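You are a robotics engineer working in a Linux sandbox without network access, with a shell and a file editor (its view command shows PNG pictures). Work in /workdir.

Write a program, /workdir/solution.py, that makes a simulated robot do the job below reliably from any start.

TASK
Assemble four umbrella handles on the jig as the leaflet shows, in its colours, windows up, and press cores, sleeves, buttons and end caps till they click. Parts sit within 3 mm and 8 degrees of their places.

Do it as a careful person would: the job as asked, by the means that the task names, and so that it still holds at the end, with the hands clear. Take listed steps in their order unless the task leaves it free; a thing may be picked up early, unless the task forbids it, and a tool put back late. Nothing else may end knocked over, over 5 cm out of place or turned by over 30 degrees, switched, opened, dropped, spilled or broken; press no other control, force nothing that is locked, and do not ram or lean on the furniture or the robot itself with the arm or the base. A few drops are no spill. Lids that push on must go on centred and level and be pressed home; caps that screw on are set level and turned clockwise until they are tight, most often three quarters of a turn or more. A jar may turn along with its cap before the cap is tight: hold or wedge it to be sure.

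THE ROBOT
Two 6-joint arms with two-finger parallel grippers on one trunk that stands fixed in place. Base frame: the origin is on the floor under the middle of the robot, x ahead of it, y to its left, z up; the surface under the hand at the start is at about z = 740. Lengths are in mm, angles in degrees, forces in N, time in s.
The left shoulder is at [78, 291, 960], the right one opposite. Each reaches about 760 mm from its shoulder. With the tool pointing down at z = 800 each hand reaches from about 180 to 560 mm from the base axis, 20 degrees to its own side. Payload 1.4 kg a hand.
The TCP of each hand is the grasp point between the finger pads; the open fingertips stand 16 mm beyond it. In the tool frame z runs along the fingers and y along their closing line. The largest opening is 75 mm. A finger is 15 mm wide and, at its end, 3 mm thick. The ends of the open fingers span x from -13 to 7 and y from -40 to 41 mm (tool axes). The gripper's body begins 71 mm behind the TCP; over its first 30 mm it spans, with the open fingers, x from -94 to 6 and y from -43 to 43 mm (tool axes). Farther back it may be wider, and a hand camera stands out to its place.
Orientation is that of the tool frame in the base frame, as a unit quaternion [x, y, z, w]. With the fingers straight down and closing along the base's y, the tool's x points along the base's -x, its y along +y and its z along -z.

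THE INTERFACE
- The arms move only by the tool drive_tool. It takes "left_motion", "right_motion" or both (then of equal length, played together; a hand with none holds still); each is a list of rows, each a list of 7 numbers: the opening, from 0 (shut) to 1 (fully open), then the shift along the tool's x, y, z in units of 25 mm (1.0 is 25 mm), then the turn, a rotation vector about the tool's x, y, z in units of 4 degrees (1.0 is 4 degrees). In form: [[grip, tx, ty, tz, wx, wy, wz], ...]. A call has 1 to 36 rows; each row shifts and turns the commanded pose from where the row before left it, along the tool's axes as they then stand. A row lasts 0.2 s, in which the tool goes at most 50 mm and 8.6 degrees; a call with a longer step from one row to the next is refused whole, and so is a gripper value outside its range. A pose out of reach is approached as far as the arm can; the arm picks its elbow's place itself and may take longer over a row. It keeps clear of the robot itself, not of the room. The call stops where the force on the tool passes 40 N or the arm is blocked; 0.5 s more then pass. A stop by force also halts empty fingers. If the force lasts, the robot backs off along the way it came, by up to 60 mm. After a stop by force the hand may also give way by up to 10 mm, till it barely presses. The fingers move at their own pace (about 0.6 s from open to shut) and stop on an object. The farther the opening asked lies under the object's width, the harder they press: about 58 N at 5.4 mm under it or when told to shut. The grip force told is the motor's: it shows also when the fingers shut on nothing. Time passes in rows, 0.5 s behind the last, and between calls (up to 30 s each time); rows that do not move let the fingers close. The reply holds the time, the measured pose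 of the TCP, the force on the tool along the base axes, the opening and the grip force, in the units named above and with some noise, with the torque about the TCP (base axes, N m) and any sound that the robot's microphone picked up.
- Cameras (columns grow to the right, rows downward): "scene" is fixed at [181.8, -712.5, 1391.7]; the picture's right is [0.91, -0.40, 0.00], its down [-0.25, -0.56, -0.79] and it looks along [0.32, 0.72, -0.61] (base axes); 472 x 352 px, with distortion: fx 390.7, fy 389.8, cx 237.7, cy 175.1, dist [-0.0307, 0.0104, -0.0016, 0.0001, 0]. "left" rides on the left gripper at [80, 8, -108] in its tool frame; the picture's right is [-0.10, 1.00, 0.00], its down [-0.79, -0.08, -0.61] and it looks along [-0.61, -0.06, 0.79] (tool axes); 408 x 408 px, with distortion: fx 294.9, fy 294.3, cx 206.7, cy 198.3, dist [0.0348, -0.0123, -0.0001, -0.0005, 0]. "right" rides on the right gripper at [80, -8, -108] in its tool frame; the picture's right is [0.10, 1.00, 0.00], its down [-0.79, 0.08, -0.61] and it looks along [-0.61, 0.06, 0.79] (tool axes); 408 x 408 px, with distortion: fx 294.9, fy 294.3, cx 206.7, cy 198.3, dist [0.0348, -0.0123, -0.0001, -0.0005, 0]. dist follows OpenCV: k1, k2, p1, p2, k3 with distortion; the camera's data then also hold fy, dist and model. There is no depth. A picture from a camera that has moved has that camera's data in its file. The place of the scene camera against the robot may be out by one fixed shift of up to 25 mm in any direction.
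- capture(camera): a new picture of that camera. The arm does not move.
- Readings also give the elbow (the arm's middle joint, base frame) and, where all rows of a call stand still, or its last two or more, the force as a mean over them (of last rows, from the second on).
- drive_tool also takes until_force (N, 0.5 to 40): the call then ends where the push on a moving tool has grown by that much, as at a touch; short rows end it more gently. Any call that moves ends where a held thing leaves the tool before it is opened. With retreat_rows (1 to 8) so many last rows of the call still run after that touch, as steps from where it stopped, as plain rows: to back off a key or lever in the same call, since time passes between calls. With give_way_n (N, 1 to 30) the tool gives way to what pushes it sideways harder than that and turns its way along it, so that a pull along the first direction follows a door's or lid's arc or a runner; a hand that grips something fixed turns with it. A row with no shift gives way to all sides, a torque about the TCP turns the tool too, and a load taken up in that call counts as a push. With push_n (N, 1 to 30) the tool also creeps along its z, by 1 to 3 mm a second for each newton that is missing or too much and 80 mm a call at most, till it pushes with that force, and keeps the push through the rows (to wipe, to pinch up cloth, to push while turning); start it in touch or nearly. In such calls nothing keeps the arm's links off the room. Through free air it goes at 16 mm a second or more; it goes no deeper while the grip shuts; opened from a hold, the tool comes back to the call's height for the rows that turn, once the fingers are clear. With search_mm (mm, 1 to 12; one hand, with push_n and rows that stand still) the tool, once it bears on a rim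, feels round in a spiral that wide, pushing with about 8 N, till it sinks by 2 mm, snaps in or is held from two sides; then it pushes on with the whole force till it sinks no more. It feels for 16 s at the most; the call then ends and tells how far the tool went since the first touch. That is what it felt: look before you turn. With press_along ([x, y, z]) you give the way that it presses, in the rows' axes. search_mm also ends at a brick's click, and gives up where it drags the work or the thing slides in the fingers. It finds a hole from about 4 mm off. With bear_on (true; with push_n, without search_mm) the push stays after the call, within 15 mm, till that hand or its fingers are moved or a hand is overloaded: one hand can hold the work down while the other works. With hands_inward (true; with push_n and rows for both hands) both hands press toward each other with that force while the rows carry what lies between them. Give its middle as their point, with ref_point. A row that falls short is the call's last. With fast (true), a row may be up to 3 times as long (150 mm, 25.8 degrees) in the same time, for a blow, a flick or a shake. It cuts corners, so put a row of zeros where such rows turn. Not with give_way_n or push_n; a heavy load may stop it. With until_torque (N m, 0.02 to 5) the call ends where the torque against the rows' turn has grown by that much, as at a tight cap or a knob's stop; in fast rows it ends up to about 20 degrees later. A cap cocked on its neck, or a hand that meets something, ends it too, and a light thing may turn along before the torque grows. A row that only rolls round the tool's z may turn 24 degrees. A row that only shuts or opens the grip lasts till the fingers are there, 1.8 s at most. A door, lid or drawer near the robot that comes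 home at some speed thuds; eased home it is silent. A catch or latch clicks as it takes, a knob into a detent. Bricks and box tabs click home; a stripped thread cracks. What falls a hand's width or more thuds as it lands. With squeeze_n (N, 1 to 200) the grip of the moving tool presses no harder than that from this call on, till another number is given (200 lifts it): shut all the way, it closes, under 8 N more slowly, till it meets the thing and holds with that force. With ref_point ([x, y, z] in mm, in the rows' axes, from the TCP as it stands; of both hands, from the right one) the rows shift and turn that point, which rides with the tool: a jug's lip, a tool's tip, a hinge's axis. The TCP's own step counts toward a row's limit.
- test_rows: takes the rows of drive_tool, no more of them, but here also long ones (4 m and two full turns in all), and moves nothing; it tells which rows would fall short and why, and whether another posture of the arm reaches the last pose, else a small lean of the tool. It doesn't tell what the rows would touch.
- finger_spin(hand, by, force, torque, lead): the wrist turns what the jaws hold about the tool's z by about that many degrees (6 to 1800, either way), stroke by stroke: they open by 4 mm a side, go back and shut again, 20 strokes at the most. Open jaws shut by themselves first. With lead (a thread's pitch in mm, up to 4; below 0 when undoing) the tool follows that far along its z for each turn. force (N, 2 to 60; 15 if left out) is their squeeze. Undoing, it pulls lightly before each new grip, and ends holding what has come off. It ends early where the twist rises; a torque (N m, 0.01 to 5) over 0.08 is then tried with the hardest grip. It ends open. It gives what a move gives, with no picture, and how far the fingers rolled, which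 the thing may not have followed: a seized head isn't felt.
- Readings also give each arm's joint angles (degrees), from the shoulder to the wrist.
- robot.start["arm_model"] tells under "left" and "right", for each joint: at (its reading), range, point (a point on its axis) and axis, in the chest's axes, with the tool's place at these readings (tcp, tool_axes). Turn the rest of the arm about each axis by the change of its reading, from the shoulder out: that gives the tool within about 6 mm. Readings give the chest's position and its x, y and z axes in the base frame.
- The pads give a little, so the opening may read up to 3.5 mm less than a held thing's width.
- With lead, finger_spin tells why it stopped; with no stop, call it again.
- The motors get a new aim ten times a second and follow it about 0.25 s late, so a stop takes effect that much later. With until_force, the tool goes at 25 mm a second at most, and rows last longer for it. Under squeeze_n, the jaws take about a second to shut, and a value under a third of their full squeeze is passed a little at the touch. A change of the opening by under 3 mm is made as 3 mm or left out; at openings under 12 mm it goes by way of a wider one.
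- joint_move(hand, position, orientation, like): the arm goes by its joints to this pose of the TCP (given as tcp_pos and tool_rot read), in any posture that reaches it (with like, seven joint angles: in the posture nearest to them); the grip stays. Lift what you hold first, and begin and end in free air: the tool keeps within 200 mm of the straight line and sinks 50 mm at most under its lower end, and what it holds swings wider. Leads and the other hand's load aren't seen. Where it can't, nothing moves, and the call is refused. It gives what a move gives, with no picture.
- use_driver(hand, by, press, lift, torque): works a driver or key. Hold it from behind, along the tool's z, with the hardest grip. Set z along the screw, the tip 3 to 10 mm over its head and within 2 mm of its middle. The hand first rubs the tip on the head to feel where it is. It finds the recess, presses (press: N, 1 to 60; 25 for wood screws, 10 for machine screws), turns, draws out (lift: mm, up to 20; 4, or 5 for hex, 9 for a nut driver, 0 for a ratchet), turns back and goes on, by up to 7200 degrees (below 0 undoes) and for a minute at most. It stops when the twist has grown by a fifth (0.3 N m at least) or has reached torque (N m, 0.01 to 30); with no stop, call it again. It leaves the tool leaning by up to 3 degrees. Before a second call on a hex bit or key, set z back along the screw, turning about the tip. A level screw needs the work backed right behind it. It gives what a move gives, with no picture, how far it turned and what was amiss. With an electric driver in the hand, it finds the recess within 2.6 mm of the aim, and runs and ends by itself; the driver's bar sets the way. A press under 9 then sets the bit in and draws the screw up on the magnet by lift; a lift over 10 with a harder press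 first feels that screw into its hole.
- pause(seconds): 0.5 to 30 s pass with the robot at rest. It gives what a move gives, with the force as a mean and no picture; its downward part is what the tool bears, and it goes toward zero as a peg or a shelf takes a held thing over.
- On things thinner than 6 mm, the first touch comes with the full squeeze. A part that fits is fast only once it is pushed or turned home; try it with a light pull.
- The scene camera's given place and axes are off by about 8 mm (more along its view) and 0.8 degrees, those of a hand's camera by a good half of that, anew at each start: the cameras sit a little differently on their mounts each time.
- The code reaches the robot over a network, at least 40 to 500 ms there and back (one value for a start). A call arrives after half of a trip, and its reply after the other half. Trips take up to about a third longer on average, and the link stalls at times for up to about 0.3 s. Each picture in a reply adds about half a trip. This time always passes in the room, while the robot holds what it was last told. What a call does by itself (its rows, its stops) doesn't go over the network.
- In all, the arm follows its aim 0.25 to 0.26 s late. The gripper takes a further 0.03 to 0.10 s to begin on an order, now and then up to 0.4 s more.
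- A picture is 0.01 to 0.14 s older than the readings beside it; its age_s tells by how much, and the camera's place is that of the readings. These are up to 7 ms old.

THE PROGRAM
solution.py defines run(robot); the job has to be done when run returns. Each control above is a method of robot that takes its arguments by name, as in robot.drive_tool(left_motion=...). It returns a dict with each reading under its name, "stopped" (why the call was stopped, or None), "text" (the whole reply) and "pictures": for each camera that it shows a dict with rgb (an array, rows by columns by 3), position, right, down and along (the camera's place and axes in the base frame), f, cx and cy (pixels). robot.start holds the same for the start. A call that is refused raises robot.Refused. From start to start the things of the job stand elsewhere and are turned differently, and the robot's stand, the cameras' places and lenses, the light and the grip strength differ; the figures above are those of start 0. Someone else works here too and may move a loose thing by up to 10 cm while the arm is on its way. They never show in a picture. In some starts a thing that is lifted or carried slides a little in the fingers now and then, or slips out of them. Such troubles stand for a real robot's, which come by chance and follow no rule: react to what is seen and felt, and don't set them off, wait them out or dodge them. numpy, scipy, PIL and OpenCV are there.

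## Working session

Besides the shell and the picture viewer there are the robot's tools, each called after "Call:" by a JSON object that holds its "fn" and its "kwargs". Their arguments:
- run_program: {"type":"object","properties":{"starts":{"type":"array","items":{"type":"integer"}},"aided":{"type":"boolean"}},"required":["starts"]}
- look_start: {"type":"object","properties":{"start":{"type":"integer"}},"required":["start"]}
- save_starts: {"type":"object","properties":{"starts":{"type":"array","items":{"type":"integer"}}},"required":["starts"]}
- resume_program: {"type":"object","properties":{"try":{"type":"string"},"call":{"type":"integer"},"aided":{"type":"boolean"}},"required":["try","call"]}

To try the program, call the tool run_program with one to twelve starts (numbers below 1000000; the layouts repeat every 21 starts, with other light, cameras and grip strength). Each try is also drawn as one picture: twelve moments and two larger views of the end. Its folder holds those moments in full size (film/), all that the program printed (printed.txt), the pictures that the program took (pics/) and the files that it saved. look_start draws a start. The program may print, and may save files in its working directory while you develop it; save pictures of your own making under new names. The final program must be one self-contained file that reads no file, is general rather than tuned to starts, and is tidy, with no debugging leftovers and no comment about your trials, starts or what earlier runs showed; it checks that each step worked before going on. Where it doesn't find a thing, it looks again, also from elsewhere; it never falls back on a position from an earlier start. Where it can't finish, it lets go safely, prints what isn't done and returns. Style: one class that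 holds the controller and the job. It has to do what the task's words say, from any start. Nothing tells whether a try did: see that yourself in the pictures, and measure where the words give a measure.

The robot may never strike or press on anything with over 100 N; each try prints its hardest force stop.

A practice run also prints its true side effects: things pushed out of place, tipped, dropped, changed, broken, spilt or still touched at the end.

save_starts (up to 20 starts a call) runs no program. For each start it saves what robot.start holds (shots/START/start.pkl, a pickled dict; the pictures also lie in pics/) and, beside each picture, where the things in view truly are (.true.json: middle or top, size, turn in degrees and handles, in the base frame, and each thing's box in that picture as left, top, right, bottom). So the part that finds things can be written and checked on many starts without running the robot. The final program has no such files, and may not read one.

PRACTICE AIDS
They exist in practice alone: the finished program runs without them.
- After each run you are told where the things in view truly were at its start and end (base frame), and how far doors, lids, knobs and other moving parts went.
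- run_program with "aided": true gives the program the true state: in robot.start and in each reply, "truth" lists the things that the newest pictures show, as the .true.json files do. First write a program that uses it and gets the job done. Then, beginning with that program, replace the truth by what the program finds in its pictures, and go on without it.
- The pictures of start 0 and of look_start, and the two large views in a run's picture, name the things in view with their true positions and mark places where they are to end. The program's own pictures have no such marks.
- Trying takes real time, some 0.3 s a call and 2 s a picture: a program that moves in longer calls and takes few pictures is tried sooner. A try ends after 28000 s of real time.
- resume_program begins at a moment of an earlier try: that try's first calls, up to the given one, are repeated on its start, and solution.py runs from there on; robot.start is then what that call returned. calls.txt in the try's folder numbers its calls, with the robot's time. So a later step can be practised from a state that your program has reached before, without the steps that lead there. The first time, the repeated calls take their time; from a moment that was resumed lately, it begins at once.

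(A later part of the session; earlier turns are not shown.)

```bash
cd /workdir && cat src/h_handle.py
```

```text
    # ------------------------------------------------------------------------------ taking and putting down

    def blockers(self, view, skip=None):
        """The planes of the held part and of the loose things near the camera, in its frame."""
        arm, planes = self.arms[view.hand], [np.zeros((0, 20, 4))]
        for thing in self.loose():
            pose = inv(arm.camera) @ arm.grip if thing is arm.held else inv(view.pose) @ thing.pose
            if thing is not skip and norm(pose[:3, 3]) < 260:
                planes.append(thing.kind.shape.planes @ inv(pose))
        return np.vstack(planes)

    def glance(self, hand):
        """A new picture, placed by the jig if that is in it."""
        view = self.look(hand)
        self.sight_jig(view, self.blockers(view))
        return view

    def locate(self, thing, view):
        """Corrects a thing's pose by a view, unless it is hidden or sunk in a handle; tells whether the view agrees."""
        guess, doubt = inv(view.pose) @ thing.pose, thing.doubt + spread(.7, .3)
        blockers = self.surroundings(thing).planes @ shift(z=2.5) @ view.pose
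        seen, unhidden = (len(visible(view, guess, thing.kind.shape, planes)[0]) for planes in (blockers, None))
        if seen < max(12, .55 * unhidden) or in_handle(thing):
            return True
        reach = min(30, 2.5 * np.sqrt(np.trace(doubt[:3, :3])) * view.lens['f'] / guess[2, 3])
        sharp = sharpen(view, *thing.kind.contrast)
        result = measure(sharp, thing.kind, thing.pose, doubt, blockers=blockers, reach=reach)
        if result.quality > .25:
            thing.pose, thing.doubt = result.place, result.doubt
        return result.quality > .25

    def feel_floor(self, thing, view):
        """Lowers the open fingers till they stand beside a flat part, which tells its height better than a picture."""
        self.move(view.hand, [shift(z=-13) @ self.tool(view.hand)], FEELING)
        rise = self.lowest(view.hand, self.tool(view.hand)) + thing.kind.rests[0][2, 3] - thing.pose[2, 3]
        sight = (thing.pose - view.pose)[:3, 3]
        if -5.5 < rise < 4:
            thing.pose = shift(*sight * rise / sight[2]) @ thing.pose

    def note_grip(self, hand, thing, grasp):
        """Works out how a part sits in the fingers that have just shut on it and squared it."""
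        arm = self.arms[hand]
        grip = inv(self.tool(hand)) @ thing.pose
        if thing.kind.round:
            axis = grip[:3, 0]
            correction = np.cross(axis, unit(axis * (1, 0, 1)))
            turns = np.diag([.7, 1., .7]) ** 2
        else:
            correction = np.cross(grip[:3, :3] @ grasp[:3, 1], (0, 1, 0))
            turns = np.diag([.8, 1.5, .8]) ** 2
        grip[:3, :3] = cv2.Rodrigues(correction)[0] @ grip[:3, :3]
        grip[1, 3] = inv(grasp)[1, 3]
        doubt, back = spread([1.2, .35, 1.2], 0), adjoint(frame(grip[:3, :3].T))
        doubt[3:, 3:] = turns
        arm.held, arm.grip, arm.grip_quality = thing, grip, .8
        arm.first_grip, arm.grip_doubt = grip, back @ doubt @ back.T

    def check_grip(self, view):
        """Corrects where the held part sits in the fingers."""
        arm = self.arms[view.hand]
        if arm.gap < 4:
            raise RuntimeError('the %s has slipped out of the fingers' % arm.held.kind.name)
        kind, guess, start = arm.held.kind, inv(arm.camera) @ arm.first_grip, inv(arm.camera) @ arm.grip
        sharp = sharpen(view, *kind.contrast)
        result = fit(sharp, kind.shape, guess, arm.grip_doubt, widths=(2.5, 2, 1.4, 1, 1), start=start)
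        if result.quality < .8 * arm.grip_quality:
            result = self.check_slide(arm, sharp, result)
        arm.grip, arm.grip_quality = arm.camera @ result.pose, (arm.grip_quality + result.quality) / 2
        if kind.keyed and arm.grip[2, 0] < .63:
            self.check_roll(arm, sharp)

    @staticmethod
    def check_slide(arm, view, result):
        """The fit of a held part as slid in the fingers, if that is clearly better than a given one.

        A small part's distance and tilt don't show in a picture, so it is only shifted across the line of sight.
        """
        kind, guess, back = arm.held.kind, inv(arm.camera) @ arm.first_grip, adjoint(frame(arm.grip[:3, :3].T))
        across = np.r_[np.cross(unit((arm.grip - arm.camera)[:3, 3]), (0, 3.5, 0)), 0, 0, 0]
        slack = spread([3.5, .7, 3.5], [2, 7, 2]) if kind.round else spread([.5, .1, .5], 1) + np.outer(across, across)
        doubt = back @ slack @ back.T + arm.grip_doubt / 4
        starts = [guess @ turn('y', tilt) for tilt in ((0, -8, 8) if kind.keyed else [0])]
        fits = [fit(view, kind.shape, guess, doubt, reach=16, widths=(4, 3, 2, 1.4, 1, 1), start=start)
                for start in starts]
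        slid = max(fits, key=lambda option: option.support)
        before, after = (coloured(view, option.pose, kind.patch, arm.held.colour) for option in (result, slid))
        boxes = [np.sort(project(view.lens, apply(option.pose, np.vstack(kind.shape.solids))), axis=0)[[0, -1]]
                 for option in (result, slid)]
        better = slid.quality > result.quality + .12 and slid.support > result.support and after > before - .02
        if not better or np.abs(boxes[1] - boxes[0]).max() < 2:
            return result
        arm.first_grip, arm.grip_doubt = arm.camera @ slid.pose, arm.grip_doubt + spread(.5, .5) * kind.round
        return slid

    @staticmethod
    def check_roll(arm, view):
        """Corrects the roll of a held core or sleeve if its slot or window clearly shows elsewhere than it should."""
        rolls = np.arange(-54, 55, 3)
        scores = mark_scores(view, arm.held.kind.shape, inv(arm.camera) @ arm.grip, rolls)
        best = np.argmax(np.where(np.abs(rolls) < 10, 1.3 * scores + 4, scores))
        if scores[best] > 1.3 * scores[rolls == 0].max(initial=0) + 4:
            roll = turn('x', rolls[best])
            arm.grip, arm.first_grip, arm.held.pose = arm.grip @ roll, arm.first_grip @ roll, arm.held.pose @ roll

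    def pick(self, thing, plan, exact):
        """Takes a part; for an exact grasp the fingers have to find it as wide as it should be."""
        hand, arm, back = plan.hand, self.arms[plan.hand], adjoint(inv(plan.symmetry))
        thing.pose, thing.doubt = plan.start, back @ thing.doubt @ back.T
        self.failures.append(plan.start @ plan.grasp)
        self.make_room(hand)
        (near, above), wide = self.raised(hand, plan.start @ plan.grasp, 22, 55), min(75, plan.width + 30)
        arm.opening = wide if self.crowding(hand, near[None], wide, self.surroundings(thing))[0] < .5 else plan.opening
        self.travel(hand, above)
        for height, opening, pace in ((26, arm.opening, .4), (4, plan.opening, .2)):
            if not self.locate(thing, self.glance(hand)):
                raise RuntimeError('the %s is not where it was seen' % thing.kind.name)
            arm.opening = opening
            self.move(hand, self.raised(hand, thing.pose @ plan.grasp, height), pace)
        view = self.glance(hand)
        self.locate(thing, view)
        if exact and thing.kind.name == 'button':
            self.feel_floor(thing, view)
        hover = np.clip(underside(thing) + 3 - self.lowest(hand, thing.pose @ plan.grasp), 0, 4)
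        if self.settle(hand, *self.raised(hand, thing.pose @ plan.grasp, hover), (1.2, 1, .8, 2.5, 2.5, 2.5)) > 7:
            raise RuntimeError('the fingers do not get round the ' + thing.kind.name)
        if hover > .7:
            self.move(hand, self.raised(hand, self.tool(hand), -hover), FEELING)
        gap = self.set_fingers(hand, 0)
        if gap < 4 or exact and not -3.5 < gap - plan.width < 1.2:
            self.set_fingers(hand, plan.opening)
            raise RuntimeError('the fingers missed the ' + thing.kind.name)
        self.note_grip(hand, thing, plan.grasp)
        self.move(hand, [shift(z=7) @ self.tool(hand), *self.raised(hand, self.tool(hand), 35)], .3)
        self.check_grip(self.look(hand))
        self.failures.pop()

    def let_go(self, hand):
        """Opens the fingers a little and lifts them off the part."""
        arm = self.arms[hand]
        thing, arm.held = arm.held, None
        thing.pose = self.tool(hand) @ arm.grip
        self.drive({hand: [(self.neutral(hand), 1.)]})
        self.set_fingers(hand, arm.gap + 9)
        arm.opening += 8 * thing.kind.round
        self.move(hand, self.raised(hand, self.tool(hand), 30), .3)

    def put_down(self, hand, targets, extra):
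        """Puts the held part down at the best of some poses, or else where it came from."""
        arm = self.arms[hand]
        scene, poses = self.surroundings(arm.held), np.vstack([targets, [arm.held.pose]]) @ inv(arm.grip)
        costs = np.r_[self.awkwardness(hand, poses[:-1]) + extra, 50]
        best = np.argsort(costs)[:15]
        crowding = np.minimum(self.crowding(hand, shift(z=1) @ poses[best], arm.gap + 9, scene), 15)
        goal = poses[best[np.argmin(costs[best] + crowding)]]
        self.travel(hand, shift(z=20) @ goal)
        self.move(hand, [shift(z=6) @ goal], .2)
        self.settle(hand, shift(z=5) @ goal, (3, 3, 3, 3, 3, 4), tries=2)
        self.move(hand, [shift(z=-4) @ goal], FEELING)
        thing = arm.held
        self.let_go(hand)
        if not thing.kind.round:
            thing.pose = settled(thing)

    def drag_out(self, thing, length):
        """Sets the shut fingertips on a low part that lies too near the jig's wall or handles, and drags it along x."""
        place, scene = thing.pose[:3, 3] + (1, 0, thing.pose[2, 3] - underside(thing) - 4), self.surroundings(thing)
        poses = np.array([tips_on(lean, place) for lean in LEANS])
        costs = np.array([self.awkwardness(hand, poses) + self.crowding(hand, poses, 0, scene) for hand in HANDS])
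        if np.isinf(costs.min()):
            raise RuntimeError('no hand can get at the ' + thing.kind.name)
        hand, pose = HANDS[costs.min(1).argmin()], poses[costs.min(0).argmin()]
        self.make_room(hand)
        self.arms[hand].opening = 0.
        above, near = self.raised(hand, pose, 55, 10)
        self.travel(hand, above)
        self.glance(hand)
        self.move(hand, [near], .2)
        self.settle(hand, near, (1.5, 1.5, 1.5, 3, 3, 3), tries=3)
        end = tips_on(turn('y', -10 * (length > 0)) @ pose, place + (length, 0, -12))
        self.move(hand, [pose, shift(z=-10) @ pose, end], FEELING)
        thing.pose, thing.score = shift(.75 * length) @ thing.pose, 0.
        self.move(hand, self.raised(hand, self.tool(hand), 20, 55), .3)

    # ------------------------------------------------------------------------------ fitting

    def sight(self, hand):
        """Measures the held part and the jig in one picture."""
        view = self.look(hand)
        self.check_grip(view)
        self.sight_jig(view, self.blockers(view))
        if abs(self.arms[hand].grip[1, 2]) > .62:
            raise RuntimeError('the %s has rolled in the fingers' % self.arms[hand].held.kind.name)

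    def offset(self, hand, slot):
        """How far the held part's nose is before its place at the seat, and how far to each side."""
        arm = self.arms[hand]
        kind, nose = arm.held.kind, arm.held.kind.way * arm.held.kind.nose
        miss = apply(inv(self.seat(kind, slot)) @ self.tool(hand) @ arm.grip, nose) - nose
        return -miss @ kind.way, miss[kind.way == 0]

    def aim(self, hand, slot, back, aside=(0, 0)):
        """The tool's pose that has the held part so far before its seat."""
        arm, place = self.arms[hand], np.zeros(3)
        place[arm.held.kind.way == 0] = aside
        return self.seat(arm.held.kind, slot, back) @ shift(*place) @ inv(arm.grip)

    def axes(self, kind):
        """The way a kind of part goes in, and the two directions across it."""
        return np.array([kind.way, *np.eye(3)[kind.way == 0]]) @ self.jig[:3, :3].T

    def slide(self, hand, slot, goal):
        """Moves the tool slowly toward a pose; gives how far before its seat the held part then is."""
        self.move(hand, [goal], FEELING)
        return self.offset(hand, slot)[0]

    def tap(self, hand, slot):
        """Moves the held part straight on till a little beyond where it meets its mate."""
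        kind = self.arms[hand].held.kind
        length = self.offset(hand, slot)[0] - kind.entry + 5
        return self.slide(hand, slot, shift(*self.axes(kind)[0] * length) @ self.tool(hand))

    def note_touch(self, hand, excess):
        """The held part touched so much too soon, most likely as it is farther from the camera than it looks."""
        arm = self.arms[hand]
        sight, way = unit((arm.grip - arm.camera)[:3, 3]), self.axes(arm.held.kind)[0] @ self.tool(hand)[:3, :3]
        doubt = np.outer(sight, sight) + .27 * np.eye(3)
        gain = doubt @ way / (way @ doubt @ way + .09)
        arm.first_grip = arm.grip = shift(*np.clip(excess, -3, 3) * gain) @ arm.grip
        arm.grip_doubt = spread(.15, .7)

    def enter(self, hand, slot, belief):
        """Feels the held part into its mate, each time where that is likeliest after the misses so far."""
        arm = self.arms[hand]
        kind = arm.held.kind

        def passes(aside):
            return 1 / (1 + (norm((ASIDES - aside[..., None, :]) / kind.play, axis=-1) / .9) ** 6)

        nose, rim, drift = shift(*kind.way * kind.nose), kind.entry, np.array([.6 * (kind.name == 'catch'), 0])
        for attempt in range(12):
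            aside = ASIDES[np.argmax(passes(ASIDES) @ belief)]
            self.move(hand, [self.aim(hand, slot, rim + 3, aside - drift)], .15)
            for _ in range(1 + (attempt == 0)):
                self.sight(hand)
                goal = self.aim(hand, slot, rim + 2, aside - drift)
                self.settle(hand, goal @ arm.grip @ nose, kind.tolerance, arm.grip @ nose, 4)
            if norm(self.offset(hand, slot)[1] - aside) > 10:
                break
            left = self.tap(hand, slot)
            touched = self.offset(hand, slot)[1]
            if kind.round:
                rim = np.clip(left, rim, kind.entry + 2.5)
            inside = max(kind.inside, rim - (1.9 if kind.name == 'button' else 3.2))
            if left > inside or kind.name == 'button':
                self.nudge(hand, self.axes(kind), 2.2, 1.3)
            if kind.round and inside < self.offset(hand, slot)[0] < rim - .8:
                self.nudge(hand, self.axes(kind), 4.5, 3)
            depth, place = self.offset(hand, slot)
            if depth < inside and (kind.round or norm(place) < 4.5):
                return aside
            drift = np.clip(drift + .35 * (touched - aside), -3, 3)
            belief *= np.prod(1 - .5 * passes(np.array([touched, place])), axis=0)
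            if kind.name == 'button':
                rim = np.clip(depth, rim, kind.entry + 2)
            if kind.name == 'catch' and attempt == 0:
                self.note_touch(hand, .8 * (left - kind.entry))
        raise RuntimeError('the %s does not go in' % kind.name)

    def advance(self, hand, slot, aside):
        """Slides the held part on, a sleeve riding high over the catch; tells whether it got to its seat."""
        kind, left, stalls = self.arms[hand].held.kind, self.offset(hand, slot)[0], 0
        while left > kind.short + 2.5 and stalls < (5 if left > kind.short + 4 else 1):
            place = aside + np.array([.8 * (0, 0, 1, -1, 0)[stalls], kind.lift * (1 + .6 * stalls) * (left > 4)])
            before, left = left, self.slide(hand, slot, self.aim(hand, slot, max(left - 8, kind.short - 2), place))
            if left > max(before - 2, kind.short + 2.5):
                self.nudge(hand, self.axes(kind), 2.5 + .5 * stalls, 1.5 + 1.5 * stalls)
                left = self.offset(hand, slot)[0]
            if left > max(before - 1.5, kind.short + 2.5):
                stalls += 1
                if kind.lift and left > 4:
                    left = min(left, self.slide(hand, slot, self.aim(hand, slot, left + 3, place + (0, 1))))
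        return left < kind.short + 6

    def press_harder(self, hand):
        """Takes a sleeve anew, the fingers leaning more along it to spare the wrist, and presses again.

        A core or cap would fall off if it were let go before it has clicked.
        """
        arm = self.arms[hand]
        kind, pose = arm.held.kind, self.tool(hand) @ arm.grip
        lean = np.degrees(np.arcsin(self.tool(hand)[:3, 2] @ pose[:3, 0]))
        pitches = np.arange(lean + 6, 57, 3)
        if kind.name != 'sleeve' or not len(pitches):
            return False
        pivot = self.tool(hand) @ inv(PAD)
        tools = np.array([pivot @ turn('y', lean - pitch) @ PAD for pitch in pitches])
        crowding = self.crowding(hand, tools, arm.gap + 12, self.surroundings(arm.held))
        costs = self.awkwardness(hand, tools) + crowding - pitches / 5
        if np.isinf(costs.min()):
            return False
        self.set_fingers(hand, arm.gap + 12)
        self.move(hand, [tools[np.argmin(costs)]], .2)
        self.settle(hand, tools[np.argmin(costs)], (1.5, 1, 1.5, 3, 3, 3), tries=3)
        self.set_fingers(hand, 0)
        arm.first_grip = arm.grip = inv(self.tool(hand)) @ pose
        arm.grip_quality = 0.
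        return self.press(hand, self.axes(kind))

    def mount(self, hand, slot):
        """Puts the held part in its place and sees that it is home."""
        thing = self.arms[hand].held
        kind, thing.clicks = thing.kind, self.clicks
        if np.isinf(self.awkwardness(hand, self.aim(hand, slot, kind.short)[None])[0]):
            raise RuntimeError('the %s sits askew in the fingers' % kind.name)
        self.travel(hand, shift(z=12) @ self.aim(hand, slot, kind.clear))
        self.sight(hand)
        if kind.round:
            self.move(hand, [self.aim(hand, slot, kind.clear)], .3)
        self.move(hand, [self.aim(hand, slot, kind.entry + 9, (-12 * (kind.name == 'button'), 0))], .25)
        self.sight(hand)
        belief = (1 + ((ASIDES - kind.aside) ** 2).sum(1) / 2) ** -2.5
        if kind.name == 'button':
            self.move(hand, [self.aim(hand, slot, kind.entry + 3, (-12, 0))], .2)
            self.note_touch(hand, self.tap(hand, slot) - kind.entry)
            self.slide(hand, slot, shift(z=4) @ self.tool(hand))
        for _ in range(3):
            aside = self.enter(hand, slot, belief)
            if kind.name == 'button' or self.advance(hand, slot, aside):
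                if not kind.round:
                    self.let_go(hand)
                    self.secure(hand, thing, slot)
                    return
                if self.clicks > thing.clicks or self.press(hand, self.axes(kind)) or self.press_harder(hand):
                    self.note_fitted(thing, slot)
                    self.let_go(hand)
                    return
        kind.tightness = 1.
        raise RuntimeError('the %s does not go home' % kind.name)

    def secure(self, hand, thing, slot):
        """Sees a catch or button home that was let go at its seat; tells whether it was there."""
        return (self.check_catch if thing.kind.name == 'catch' else self.press_button)(hand, thing, slot)

    def revisit(self, thing, slot):
        """Comes back to a catch or button that was last known at its seat; if it isn't there, it has fallen."""
        grasps = thing.kind.fitting
        poses = self.seat(thing.kind, slot, thing.kind.short) @ grasps.poses
        _, hand, number = min((cost, hand, number) for hand in HANDS
                              for number, cost in enumerate(self.awkwardness(hand, poses) + grasps.costs))
        self.make_room(hand)
        self.arms[hand].opening = 40.
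        self.travel(hand, shift(z=30) @ poses[number])
        if not self.secure(hand, thing, slot):
            thing.pose = fallen(thing.pose)

    def poke(self, hand, place):
        """Shuts the fingers and sets their tips on a place from above; gives how far above it they come to rest."""
        self.set_fingers(hand, 0)
        pose = tips_on(self.tool(hand), place)
        self.move(hand, [shift(z=5) @ pose], .25)
        self.settle(hand, shift(z=4) @ pose, (1.5, 1, 2, 4, 4, 6), tries=3)
        self.move(hand, [shift(z=-7 - (self.tool(hand) - pose)[2, 3]) @ self.tool(hand)], FEELING)
        return (self.tool(hand) - pose)[2, 3]

    def square_up(self, hand, seat):
        """Pinches a button that has just been pressed, as that leaves it and its catch leaning in their play."""
        pitch = np.degrees(np.arcsin(self.tool(hand)[:3, 2] @ seat[:3, 0]))
        pose = seat @ pinch(turn('y', -pitch) @ DOWN, np.array([.5, 0, 0]))
        self.move(hand, [shift(z=5) @ self.tool(hand), shift(z=10) @ pose], .2)
        self.set_fingers(hand, 22)
        self.move(hand, [pose], .2)
        if self.settle(hand, pose, (1.2, .6, 1, 1.5, 3, 2), tries=3) < 3:
            self.set_fingers(hand, 0)
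            self.nudge(hand, seat[:3, :3].T, 2, 0)
            self.drive({hand: [(self.neutral(hand), 1.)]})
            self.set_fingers(hand, 22)

    def press_button(self, hand, thing, slot):
        """Presses a button in its window with the fingertips till it clicks; tells whether they found it there.

        One that won't click is taken out.  Its faces look alike, so only this shows that it lies upside down.
        """
        for across in (2, 3):
            if self.clicks == thing.clicks:
                self.glance(hand)
                there = self.poke(hand, apply(self.seat(thing.kind, slot), (0, 0, 5.5))) > -3.5
                if there:
                    self.nudge(hand, self.axes(thing.kind), 4, across)
                    self.press(hand, self.axes(thing.kind))
                if self.clicks > thing.clicks:
                    self.square_up(hand, self.seat(thing.kind, slot))
                self.move(hand, self.raised(hand, self.tool(hand), 30), .3)
                self.set_fingers(hand, 40)
                if not there:
                    return False
        if self.clicks > thing.clicks:
            self.note_fitted(thing, slot)
        else:
            thing.pose, thing.doubt, thing.sides = self.seat(thing.kind, slot) @ turn('x', 180), spread(1.5, 3), 2
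            self.shift_aside(thing, slot)
        return True

    def check_catch(self, hand, thing, slot):
        """Looks whether a catch is in its slot; one that stands too high is tapped down, or else taken out."""
        for _ in range(3):
            view, seat = self.look(hand), self.seat(thing.kind, slot)
            self.sight_jig(view, thing.kind.shape.planes @ inv(inv(view.pose) @ seat))
            sharp, core = sharpen(view, *thing.kind.contrast), self.work.planes @ inv(inv(view.pose) @ self.jig)
            guesses = [inv(view.pose) @ self.seat(thing.kind, slot, height) for height in (0, 3, 6, 9, 12)]
            result = max((fit(sharp, thing.kind.shape, guess, spread([.5, .7, 1.5], 2), core) for guess in guesses),
                         key=lambda option: option.quality)
            if coloured(view, result.pose, thing.kind.patch[-1:], 'beige') < .25:
                return False
            thing.pose, thing.doubt = view.pose @ result.pose, spread(1.5, 3)
            height = (inv(seat) @ thing.pose)[2, 3]
            if height < 2.5:
                self.note_fitted(thing, slot)
                return True
            self.poke(hand, apply(seat, (0, 0, height + 12)))
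            for above, pace in ((10, FEELING), (42, .3)):
                self.move(hand, [tips_on(self.tool(hand), apply(seat, (0, 0, above)))], pace)
            self.set_fingers(hand, 40)
        return self.shift_aside(thing, slot)

    def note_fitted(self, thing, slot):
        """Makes a part a piece of the work on the jig."""
        thing.slot, model = slot, plain(thing.kind.shape.solids) if thing.kind.name == 'catch' else thing.kind.shape
        self.work = combine([(np.eye(4), self.work), (shift(y=PEGS[slot]) @ shift(*thing.kind.seat), model)])
```

```bash
cd /workdir && cat src/i_job.py src/g_plan.py
```

```text
    # ------------------------------------------------------------------------------ the job

    def shift_aside(self, thing, slot, direct=None):
        """Moves a thing to the bare table, unless taking it straight to the jig is easier; tells whether it did."""
        plan, targets, extra = self.plan_stopover(thing, slot)
        if direct and (plan is None or direct.cost < plan.cost + 4 + 5 * thing.moves):
            return False
        x, y, _ = apply(inv(self.jig), thing.pose[:3, 3])
        cramped = -135 < x < 60 and abs(y) < 175 and not thing.kind.keyed and not in_handle(thing)
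        if cramped and (plan is None or plan.cost > 14 and thing.kind.round or plan.cost > 26 and x > 17):
            self.drag_out(thing, 24 if x > 8 else -45)
        elif plan is None:
            raise RuntimeError('no hand can take the ' + thing.kind.name)
        else:
            self.pick(thing, plan, False)
            self.put_down(plan.hand, targets, extra)
            thing.moves += 1
        return True

    def give_back(self, hand):
        """Draws the held part out of its mate and puts it down; if it is gone, notes where to look for it."""
        arm = self.arms[hand]
        thing, slot = arm.held, min(range(4), key=lambda slot: norm(self.offset(hand, slot)[1]))
        left, aside = self.offset(hand, slot)
        at_seat = -10 < left < thing.kind.clear and norm(aside) < 35
        if self.set_fingers(hand, 0) < 4:
            pose, arm.held = self.tool(hand) @ arm.grip, None
            thing.pose = pose if at_seat else fallen(pose)
            if not thing.kind.round and norm(aside) < 35:
                thing.pose = frame(pose[:3, :3], self.seat(thing.kind, slot)[:3, 3])
        else:
            way_out = self.axes(thing.kind)[0] * at_seat * (left - thing.kind.clear)
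            with suppress(RuntimeError):
                self.move(hand, [shift(*way_out) @ self.tool(hand)], .2)
            if at_seat and thing.kind.upset:
                arm.grip, thing.pose = arm.grip @ turn('z', 180), thing.pose @ turn('z', 180)
            self.put_down(hand, *self.stopovers(thing, slot)[0])
        thing.kind.upset = thing.kind.name == 'cap'

    def recover(self):
        """Empties both hands and lifts them clear."""
        for hand, arm in self.arms.items():
            if arm.held:
                self.give_back(hand)
            self.lift_clear(hand)

    def release(self):
        """Lowers what a hand holds onto whatever is below it, and lets go of it there."""
        for hand, arm in self.arms.items():
            if arm.held:
                with suppress(*self.troubles):
                    self.move(hand, [shift(z=TABLE - self.lowest(hand, self.tool(hand))) @ self.tool(hand)], FEELING)
                with suppress(*self.troubles):
                    self.let_go(hand)

    def persist(self, step, tries):
        """Repeats a step till it reports that it is done, recovering after each trouble; tells whether it got done."""
        for _ in range(tries):
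            try:
                if step():
                    return True
            except self.troubles as trouble:
                print('Trying again:', trouble)
                for remedy in (self.recover, self.recover, self.recover, self.release):
                    with suppress(*self.troubles):
                        remedy()
                        break
        return False

    def complete(self):
        """Whether every part is on the jig or known to lie somewhere."""
        return not any(self.wanted(kind, colour) for kind in self.kinds.values() for colour in kind.colours)

    def find_all(self):
        """Surveys the table and looks closely at doubtful finds; tells whether nothing is missing."""
        self.survey()
        for thing in self.loose():
            if thing.score < .6:
                self.inspect(thing)
        return self.complete()

    def clear_jig(self):
        """Moves away the catches and buttons that the handles would cover or screen."""
        for thing in self.loose('catch') + self.loose('button'):
            if self.in_the_way(thing.pose[:3, 3]):
                if not self.inspect(thing):
                    self.find_all()
                    return False
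                if self.in_the_way(thing.pose[:3, 3]):
                    nearest = np.argmin(np.abs(PEGS - apply(inv(self.jig), thing.pose[:3, 3])[1]))
                    self.shift_aside(thing, nearest if thing.kind.name == 'catch' else BUTTONS.index(thing.colour))
        return not any(self.in_the_way(thing.pose[:3, 3]) for thing in self.loose('catch') + self.loose('button'))

    def fitted(self, kind, slot):
        return any(thing.kind is kind and thing.slot == slot for thing in self.things)

    def fit_part(self, kind, slot):
        """One go at getting a part onto the jig; tells whether it is there."""
        if self.fitted(kind, slot):
            return True
        target = self.seat(kind, slot, kind.short)[None]
        for thing in self.loose(kind.name, kind.colours[slot]):
            if not kind.round and norm((thing.pose - target[0])[:3, 3]) < 30:
                self.revisit(thing, slot)
                return self.fitted(kind, slot)
        if not self.loose(kind.name, kind.colours[slot]):
            self.survey()

        def effort(thing):
            plan = self.plan(thing, kind.fitting, target)
            return plan.cost if plan else 50 + norm((thing.pose - target[0])[:3, 3])

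        things, obstacles = self.loose(kind.name, kind.colours[slot]), self.obstacles(kind, slot, 2)
        thing = min([thing for thing in things if among(thing, obstacles)] or things, key=effort, default=None)
        obstacle = next((other for other in obstacles if other is not thing), None)
        if obstacle:
            obstacle.berth = kind.clear
            if self.inspect(obstacle):
                self.shift_aside(obstacle, obstacle.kind.colours.index(obstacle.colour))
        elif thing and self.inspect(thing):
            plan = self.plan(thing, kind.fitting, target)
            if plan and plan.cost < 4 or not self.shift_aside(thing, slot, plan):
                self.pick(thing, plan, True)
                self.mount(plan.hand, slot)
        return self.fitted(kind, slot)

    def fit_all(self, kind, slots):
        """Fits a kind of part to some handles, first where nothing lies near its way; gives those that have got it."""
        waiting = list(slots)
        while waiting:
            slot = min(waiting, key=lambda slot: len(self.obstacles(kind, slot, 20)))
            waiting.remove(slot)
            self.persist(partial(self.fit_part, kind, slot), 24)
        return [slot for slot in slots if self.fitted(kind, slot)]

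    def withdraw(self):
        """Takes both hands back to where they began, high over the table."""
        for hand in HANDS:
            self.park(hand)
        for hand, arm in self.arms.items():
            self.travel(hand, arm.home)
        return True

    def assemble(self):
        """Does each step of the leaflet for all four handles before the next, and says what is left undone."""
        self.persist(self.find_all, 5)
        slots = range(4) if self.things else []
        for kind in self.kinds.values():
            if kind.name in ('core', 'sleeve'):
                self.persist(self.clear_jig, 20)
            slots = self.fit_all(kind, slots)
        self.persist(self.withdraw, 3)
        missing = [f'{kind.name} of handle {slot + 1}'
                   for kind in self.kinds.values() for slot in range(4) if not self.fitted(kind, slot)]
        print('Not done: ' + ', '.join(missing) if missing else 'All four handles are assembled.')


def run(robot):
    Assembler(robot).assemble()

    # ------------------------------------------------------------------------------ choosing grasps

    def seat(self, kind, slot, back=0.):
        """The pose of a part in its handle, or so far back along its way in."""
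        return self.jig @ shift(y=PEGS[slot]) @ shift(*(kind.seat - back * kind.way))

    def raised(self, hand, poses, *heights):
        """Tool poses on the way up from poses: square to the closing line, off the jig's wall, leaning for reach."""
        x, y, z = np.moveaxis(apply(inv(self.jig) @ shift(-8), poses[..., :3, 3]), -1, 0)
        side = np.sign(x) * ((np.abs(x) < 55) & (np.abs(y) < 180) & (z < -5))
        closing, back = poses[..., :3, 1], -poses[..., :3, 2]
        ways = np.multiply.outer(side, (.2, 0, 0)) + (0, 0, 1)
        ways -= closing * (closing * ways).sum(-1, keepdims=True)
        hinges = np.cross(unit((poses - base_of(hand))[..., :3, 3] * (1, 1, 0)), (0, 0, 1))

        def lifted(height, lean):
            result = poses.copy()
            result[..., :3, :3] = Rotation.from_rotvec(hinges * lean * height / 800).as_matrix() @ poses[..., :3, :3]
            result[..., :3, 3] += height * ways / np.maximum(ways[..., 2:], .4)
            return result

        rooms = np.array([self.angles(hand, lifted(55, lean))[1] for lean in range(4)])
        straight = (rooms.max(0) < -1) | (side * back[..., 0] > .2)
        ways, leans = np.where(straight[..., None], back, ways), np.argmax(np.minimum(rooms, 8), 0) * ~straight
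        return [lifted(height, leans[..., None]) for height in heights]

    def crowding(self, hand, poses, openings, scene):
        """The cost of how near to other things the hand comes at poses and on its way down to them."""
        skins, worst = hand_points(np.broadcast_to(openings, len(poses))), np.full(len(poses), 9.)
        for stage in self.raised(hand, poses, 0, 11, 24, 37, 50):
            free = worst >= -2
            if free.any():
                points = skins[free] @ np.swapaxes(stage[free, :3, :3], 1, 2) + stage[free, None, :3, 3]
                gaps = distance(points, scene) - np.minimum(.05 * (16 - SKIN[:, 2]), 5)
                worst[free] = np.minimum(worst[free], gaps.min(1))
        return np.where(worst < -2, np.inf, .3 * np.maximum(0, 3.5 - worst) ** 2 + 6 * np.maximum(0, -worst))

    def awkwardness(self, hand, poses):
        """The cost of tool poses for an arm: near its limits, the trunk or the room's wall, or leaning sideways."""
        possible = (headroom(poses) >= TABLE) & (poses[..., 2, 2] < -.4) & (np.abs(poses[..., 2, 1]) < .62)
        costs, poses = np.full(possible.shape, np.inf), poses[possible]
        backed = [self.angles(hand, pose)[1] for pose in (poses, shift(z=45) @ poses, poses @ shift(z=-50))]
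        room = np.minimum(backed[0], np.maximum(backed[1] + 4, backed[2] + 2))
        camera, body, wrist = poses @ (80, 0, -108, 1), poses @ (-38, 0, -53, 1), (poses @ (-44, 0, -240, 1))[:, :2]
        forearm = wrist + 135 * unit(wrist - base_of(hand)[:2, 3])
        gaps = [norm(np.maximum(centre[:, [0, 2]] - TRUNK_EDGE, 0), axis=1) - radius
                for centre, radius in ((camera, 29), (body, 77))]
        gaps += [self.jig[1, 3] + TABLE_SIDE + 8 - y for y in (forearm[:, 1], camera[:, 1] + 45, body[:, 1] + 75)]
        gap = np.min(gaps + [norm(camera[:, :2] - base_of(hand)[:2, 3], axis=1) - 100], axis=0)
        cost = (np.maximum(14 - room, 0) / 8) ** 2 + (np.maximum(30 - gap, 0) / 10) ** 2 + (poses[:, 2, 1] / .33) ** 2
        costs[possible] = np.where((room < 1) | (gap < 8), np.inf, cost)
        return costs

    def distrust(self, poses):
        """The cost of tool poses that are like those of grasps which came to nothing."""
        misses = ((poses - failure)[:, :3] / (.4, .4, .4, 15) for failure in self.failures)
        return sum(8 * np.exp(-(miss ** 2).sum((1, 2))) for miss in misses)

    def blindness(self, hand, poses, place):
        """The cost of tool poses from which the jig's wall hides a place."""
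        wall = self.work.planes[:1] @ inv(self.jig) @ shift(*place)
        return 2 * hidden((poses @ self.arms[hand].camera)[:, :3, 3] - place, wall, 0)

    def weakness(self, hand, kind, grasps, seat):
        """The cost of the fitting grasps with which the wrist could hardly press a tight part home."""
        if grasps is not kind.fitting or not kind.tightness:
            return np.zeros(len(grasps.costs))
        axes, postures = self.axes(kind), self.angles(hand, seat @ grasps.poses)[0]
        pushes = np.array([self.strongest(hand, joints, axes, .3) @ axes[0] for joints in postures])
        return kind.tightness * np.maximum(0, 31 - pushes)

    def plan(self, thing, grasps, targets, extra=0.):
        """The cheapest of some grasps that takes a thing to one of the target poses, or None."""
        scene, best, limit = self.surroundings(thing), None, 60.
        for hand, symmetry in product(HANDS, grasps.symmetries[:thing.sides]):
            start = thing.pose @ symmetry
            poses = start @ grasps.poses
            costs = grasps.costs + self.awkwardness(hand, poses) + self.distrust(poses)
            costs += self.blindness(hand, poses, start[:3, 3]) + self.weakness(hand, thing.kind, grasps, targets[0])
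            for batch in np.array_split(np.argsort(costs), len(costs) // 200 + 1):
                batch = batch[costs[batch] + np.min(extra) < limit]
                if not len(batch):
                    break
                crowding = np.array([self.crowding(hand, poses[batch], grasps.widths[batch] + play, scene)
                                     + (14 - play) / 5 for play in (14, 8)])
                for cost, narrow, number in sorted(zip(costs[batch] + crowding.min(0), crowding.argmin(0), batch)):
                    if cost + np.min(extra) >= limit:
                        break
                    ends, width = targets @ grasps.poses[number], grasps.widths[number]
                    totals = cost + self.awkwardness(hand, ends) + extra
                    if totals.min() >= limit:
                        continue
                    rows = np.argsort(totals)[:3]
                    total = (totals[rows] + self.crowding(hand, shift(z=4) @ ends[rows], width + 8, scene)).min()
                    if total < limit:
                        limit = total - .1
                        best = Record(cost=total, hand=hand, symmetry=symmetry, start=start, width=width,
                                      grasp=grasps.poses[number], opening=width + 14 - 6 * narrow)
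        return best

    def in_the_way(self, place, margin=0.):
        """Whether a place is where the handles will be, or behind them."""
        x, y, _ = apply(inv(self.jig), place)
        return -122 - margin < x < 140 and abs(y) < 160 + margin

    def obstacles(self, kind, slot, margin):
        """The round parts that lie within a margin of the way that a round part and the fingers take into a handle."""
        def gap(thing):
            x, y, _ = apply(inv(self.seat(kind, slot)) @ thing.pose, thing.kind.shape.edges[:, :3]).T
            return np.max([x, -x - kind.clear - kind.nose, np.abs(y) - 30], axis=0).min()

        return [thing for thing in self.loose() if kind.round and thing.kind.round and gap(thing) < margin]

    def shortlist(self, thing, places, rest, grasps, goals, extra):
        """The best poses for a part that lies so at one of some places, with the cost of taking it on to a goal."""
        poses = np.array([shift(*place[:2], TABLE) @ turn('z', yaw) @ rest
                          for place in places for yaw in range(-180, 180, 15)])
        onward, luck = np.full(len(poses), 30.), self.chance.uniform(0, 2, len(poses))
        for hand in HANDS:
            costs, tools, widths = np.full(len(poses), 30.), poses.copy(), np.zeros(len(poses))
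            own = grasps.costs + self.weakness(hand, thing.kind, grasps, goals[0])
            for symmetry in grasps.symmetries[:thing.sides or 4]:
                holds = rest @ symmetry @ grasps.poses
                steep = (holds[:, 2, 2] < -.62) & (np.abs(holds[:, 2, 1]) < .4)
                usable = np.flatnonzero(steep & (headroom(holds) > 1.5))
                ends = (self.awkwardness(hand, goals[:, None] @ grasps.poses[usable]) + extra[:, None]).min(0)
                for cost, number in sorted(zip(own[usable] + ends, usable))[:6]:
                    if cost < costs.min() + 3:
                        starts = poses @ symmetry @ grasps.poses[number]
                        totals = cost + self.awkwardness(hand, starts)
                        better = totals < costs
                        costs[better], tools[better] = totals[better], starts[better]
                        widths[better] = grasps.widths[number]
            best = np.argsort(costs + luck)[:200]
            crowding = self.crowding(hand, tools[best], widths[best] + 14, self.surroundings(thing))
            onward[best] = np.minimum(onward[best], costs[best] + np.clip(crowding - crowding.min(initial=6), 0, 8))
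        best = np.argsort(onward + luck)[:150]
        return poses[best], onward[best]

    def free_places(self, thing):
        """Places on the bare table that have room for a thing."""
        scene, need = self.surroundings(thing), 26 + .45 * np.sqrt(thing.kind.area[1])
        room = 3 * cv2.distanceTransform(np.pad(self.bare, 1), cv2.DIST_L2, 3)[1:-1, 1:-1]
        ring = need * np.vstack([arc(0, radius, count=12)[:, [1, 2, 0]] for radius in (.3, .65, 1)])
        places = [place for place in CELLS[:150:9, ::9][room[:150:9, ::9] > .7 * need]
                  if place[1] < self.jig[1, 3] + TABLE_SIDE - 170 and distance(place + ring, scene).min() > 4
                  and not self.in_the_way(place, need - 15 + thing.berth)]
        if not places:
            raise RuntimeError('there is no room on the table')
        return places

    def stopovers(self, thing, slot):
        """Poses on the table for a thing, and the cost of going on from each: upright ones, then ones as it lies now.

        A round part that has rolled is turned back by steps, and a button that lies upside down goes on its side first.
        """
        kind, places = thing.kind, self.free_places(thing)
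        seat = self.seat(kind, slot, kind.short)
        poses, onward = self.shortlist(thing, places, kind.rests[0], kind.fitting, seat[None], np.zeros(1))
        targets = np.vstack([poses @ inv(kind.rests[0]) @ tilt for tilt in kind.tilts])
        extra = np.concatenate([onward] + [onward + 3] * (len(kind.tilts) - 1))
        rest = grounded(kind.shape, frame(thing.pose[:3, :3]))
        upright = max((rest @ symmetry)[2, 2] for symmetry in kind.grasps.symmetries[:thing.sides])
        if kind.keyed and upright < .8:
            roll = np.degrees(np.arctan2(rest[2, 1], rest[2, 2]))
            return (poses @ turn('x', roll - 38 * np.sign(roll)), onward), None
        if kind.keyed or upright > .95:
            return (targets, extra), (poses @ turn('x', 180 * (rest[2, 2] < 0)), onward)
        if upright < -.9:
            side, tipped = (grounded(kind.shape, turn('x', angle)) for angle in (90, 110))
            targets, extra = self.shortlist(thing, places, side, kind.grasps, targets[::5], extra[::5])
            targets = targets @ inv(side) @ tipped
        poses, onward = self.shortlist(thing, places, rest, kind.grasps, targets[::5], extra[::5])
        return (np.vstack([targets, poses]), np.r_[extra, onward + 5]), (poses, onward + 5)

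    def plan_stopover(self, thing, slot):
        """The best way to put a thing down elsewhere: a plan or None, with its targets and their costs."""
        square, rough = self.stopovers(thing, slot)
        options = [(self.plan(thing, thing.kind.grasps, *square), *square)]
        if not thing.kind.round and not (options[0][0] and options[0][0].cost < rough[1].min() + 9):
            turns = frame(thing.pose[:3, :3].T) @ LEANS @ twist(np.r_[0, 0, 0, self.chance.uniform(-3, 3, 3)])
            grasps = grasp_set(rough_grasps(thing.kind.shape, turns), [np.eye(4)])
            options.append((self.plan(thing, grasps, *rough), *rough))
        return min(options, key=lambda option: option[0].cost if option[0] else np.inf)
```

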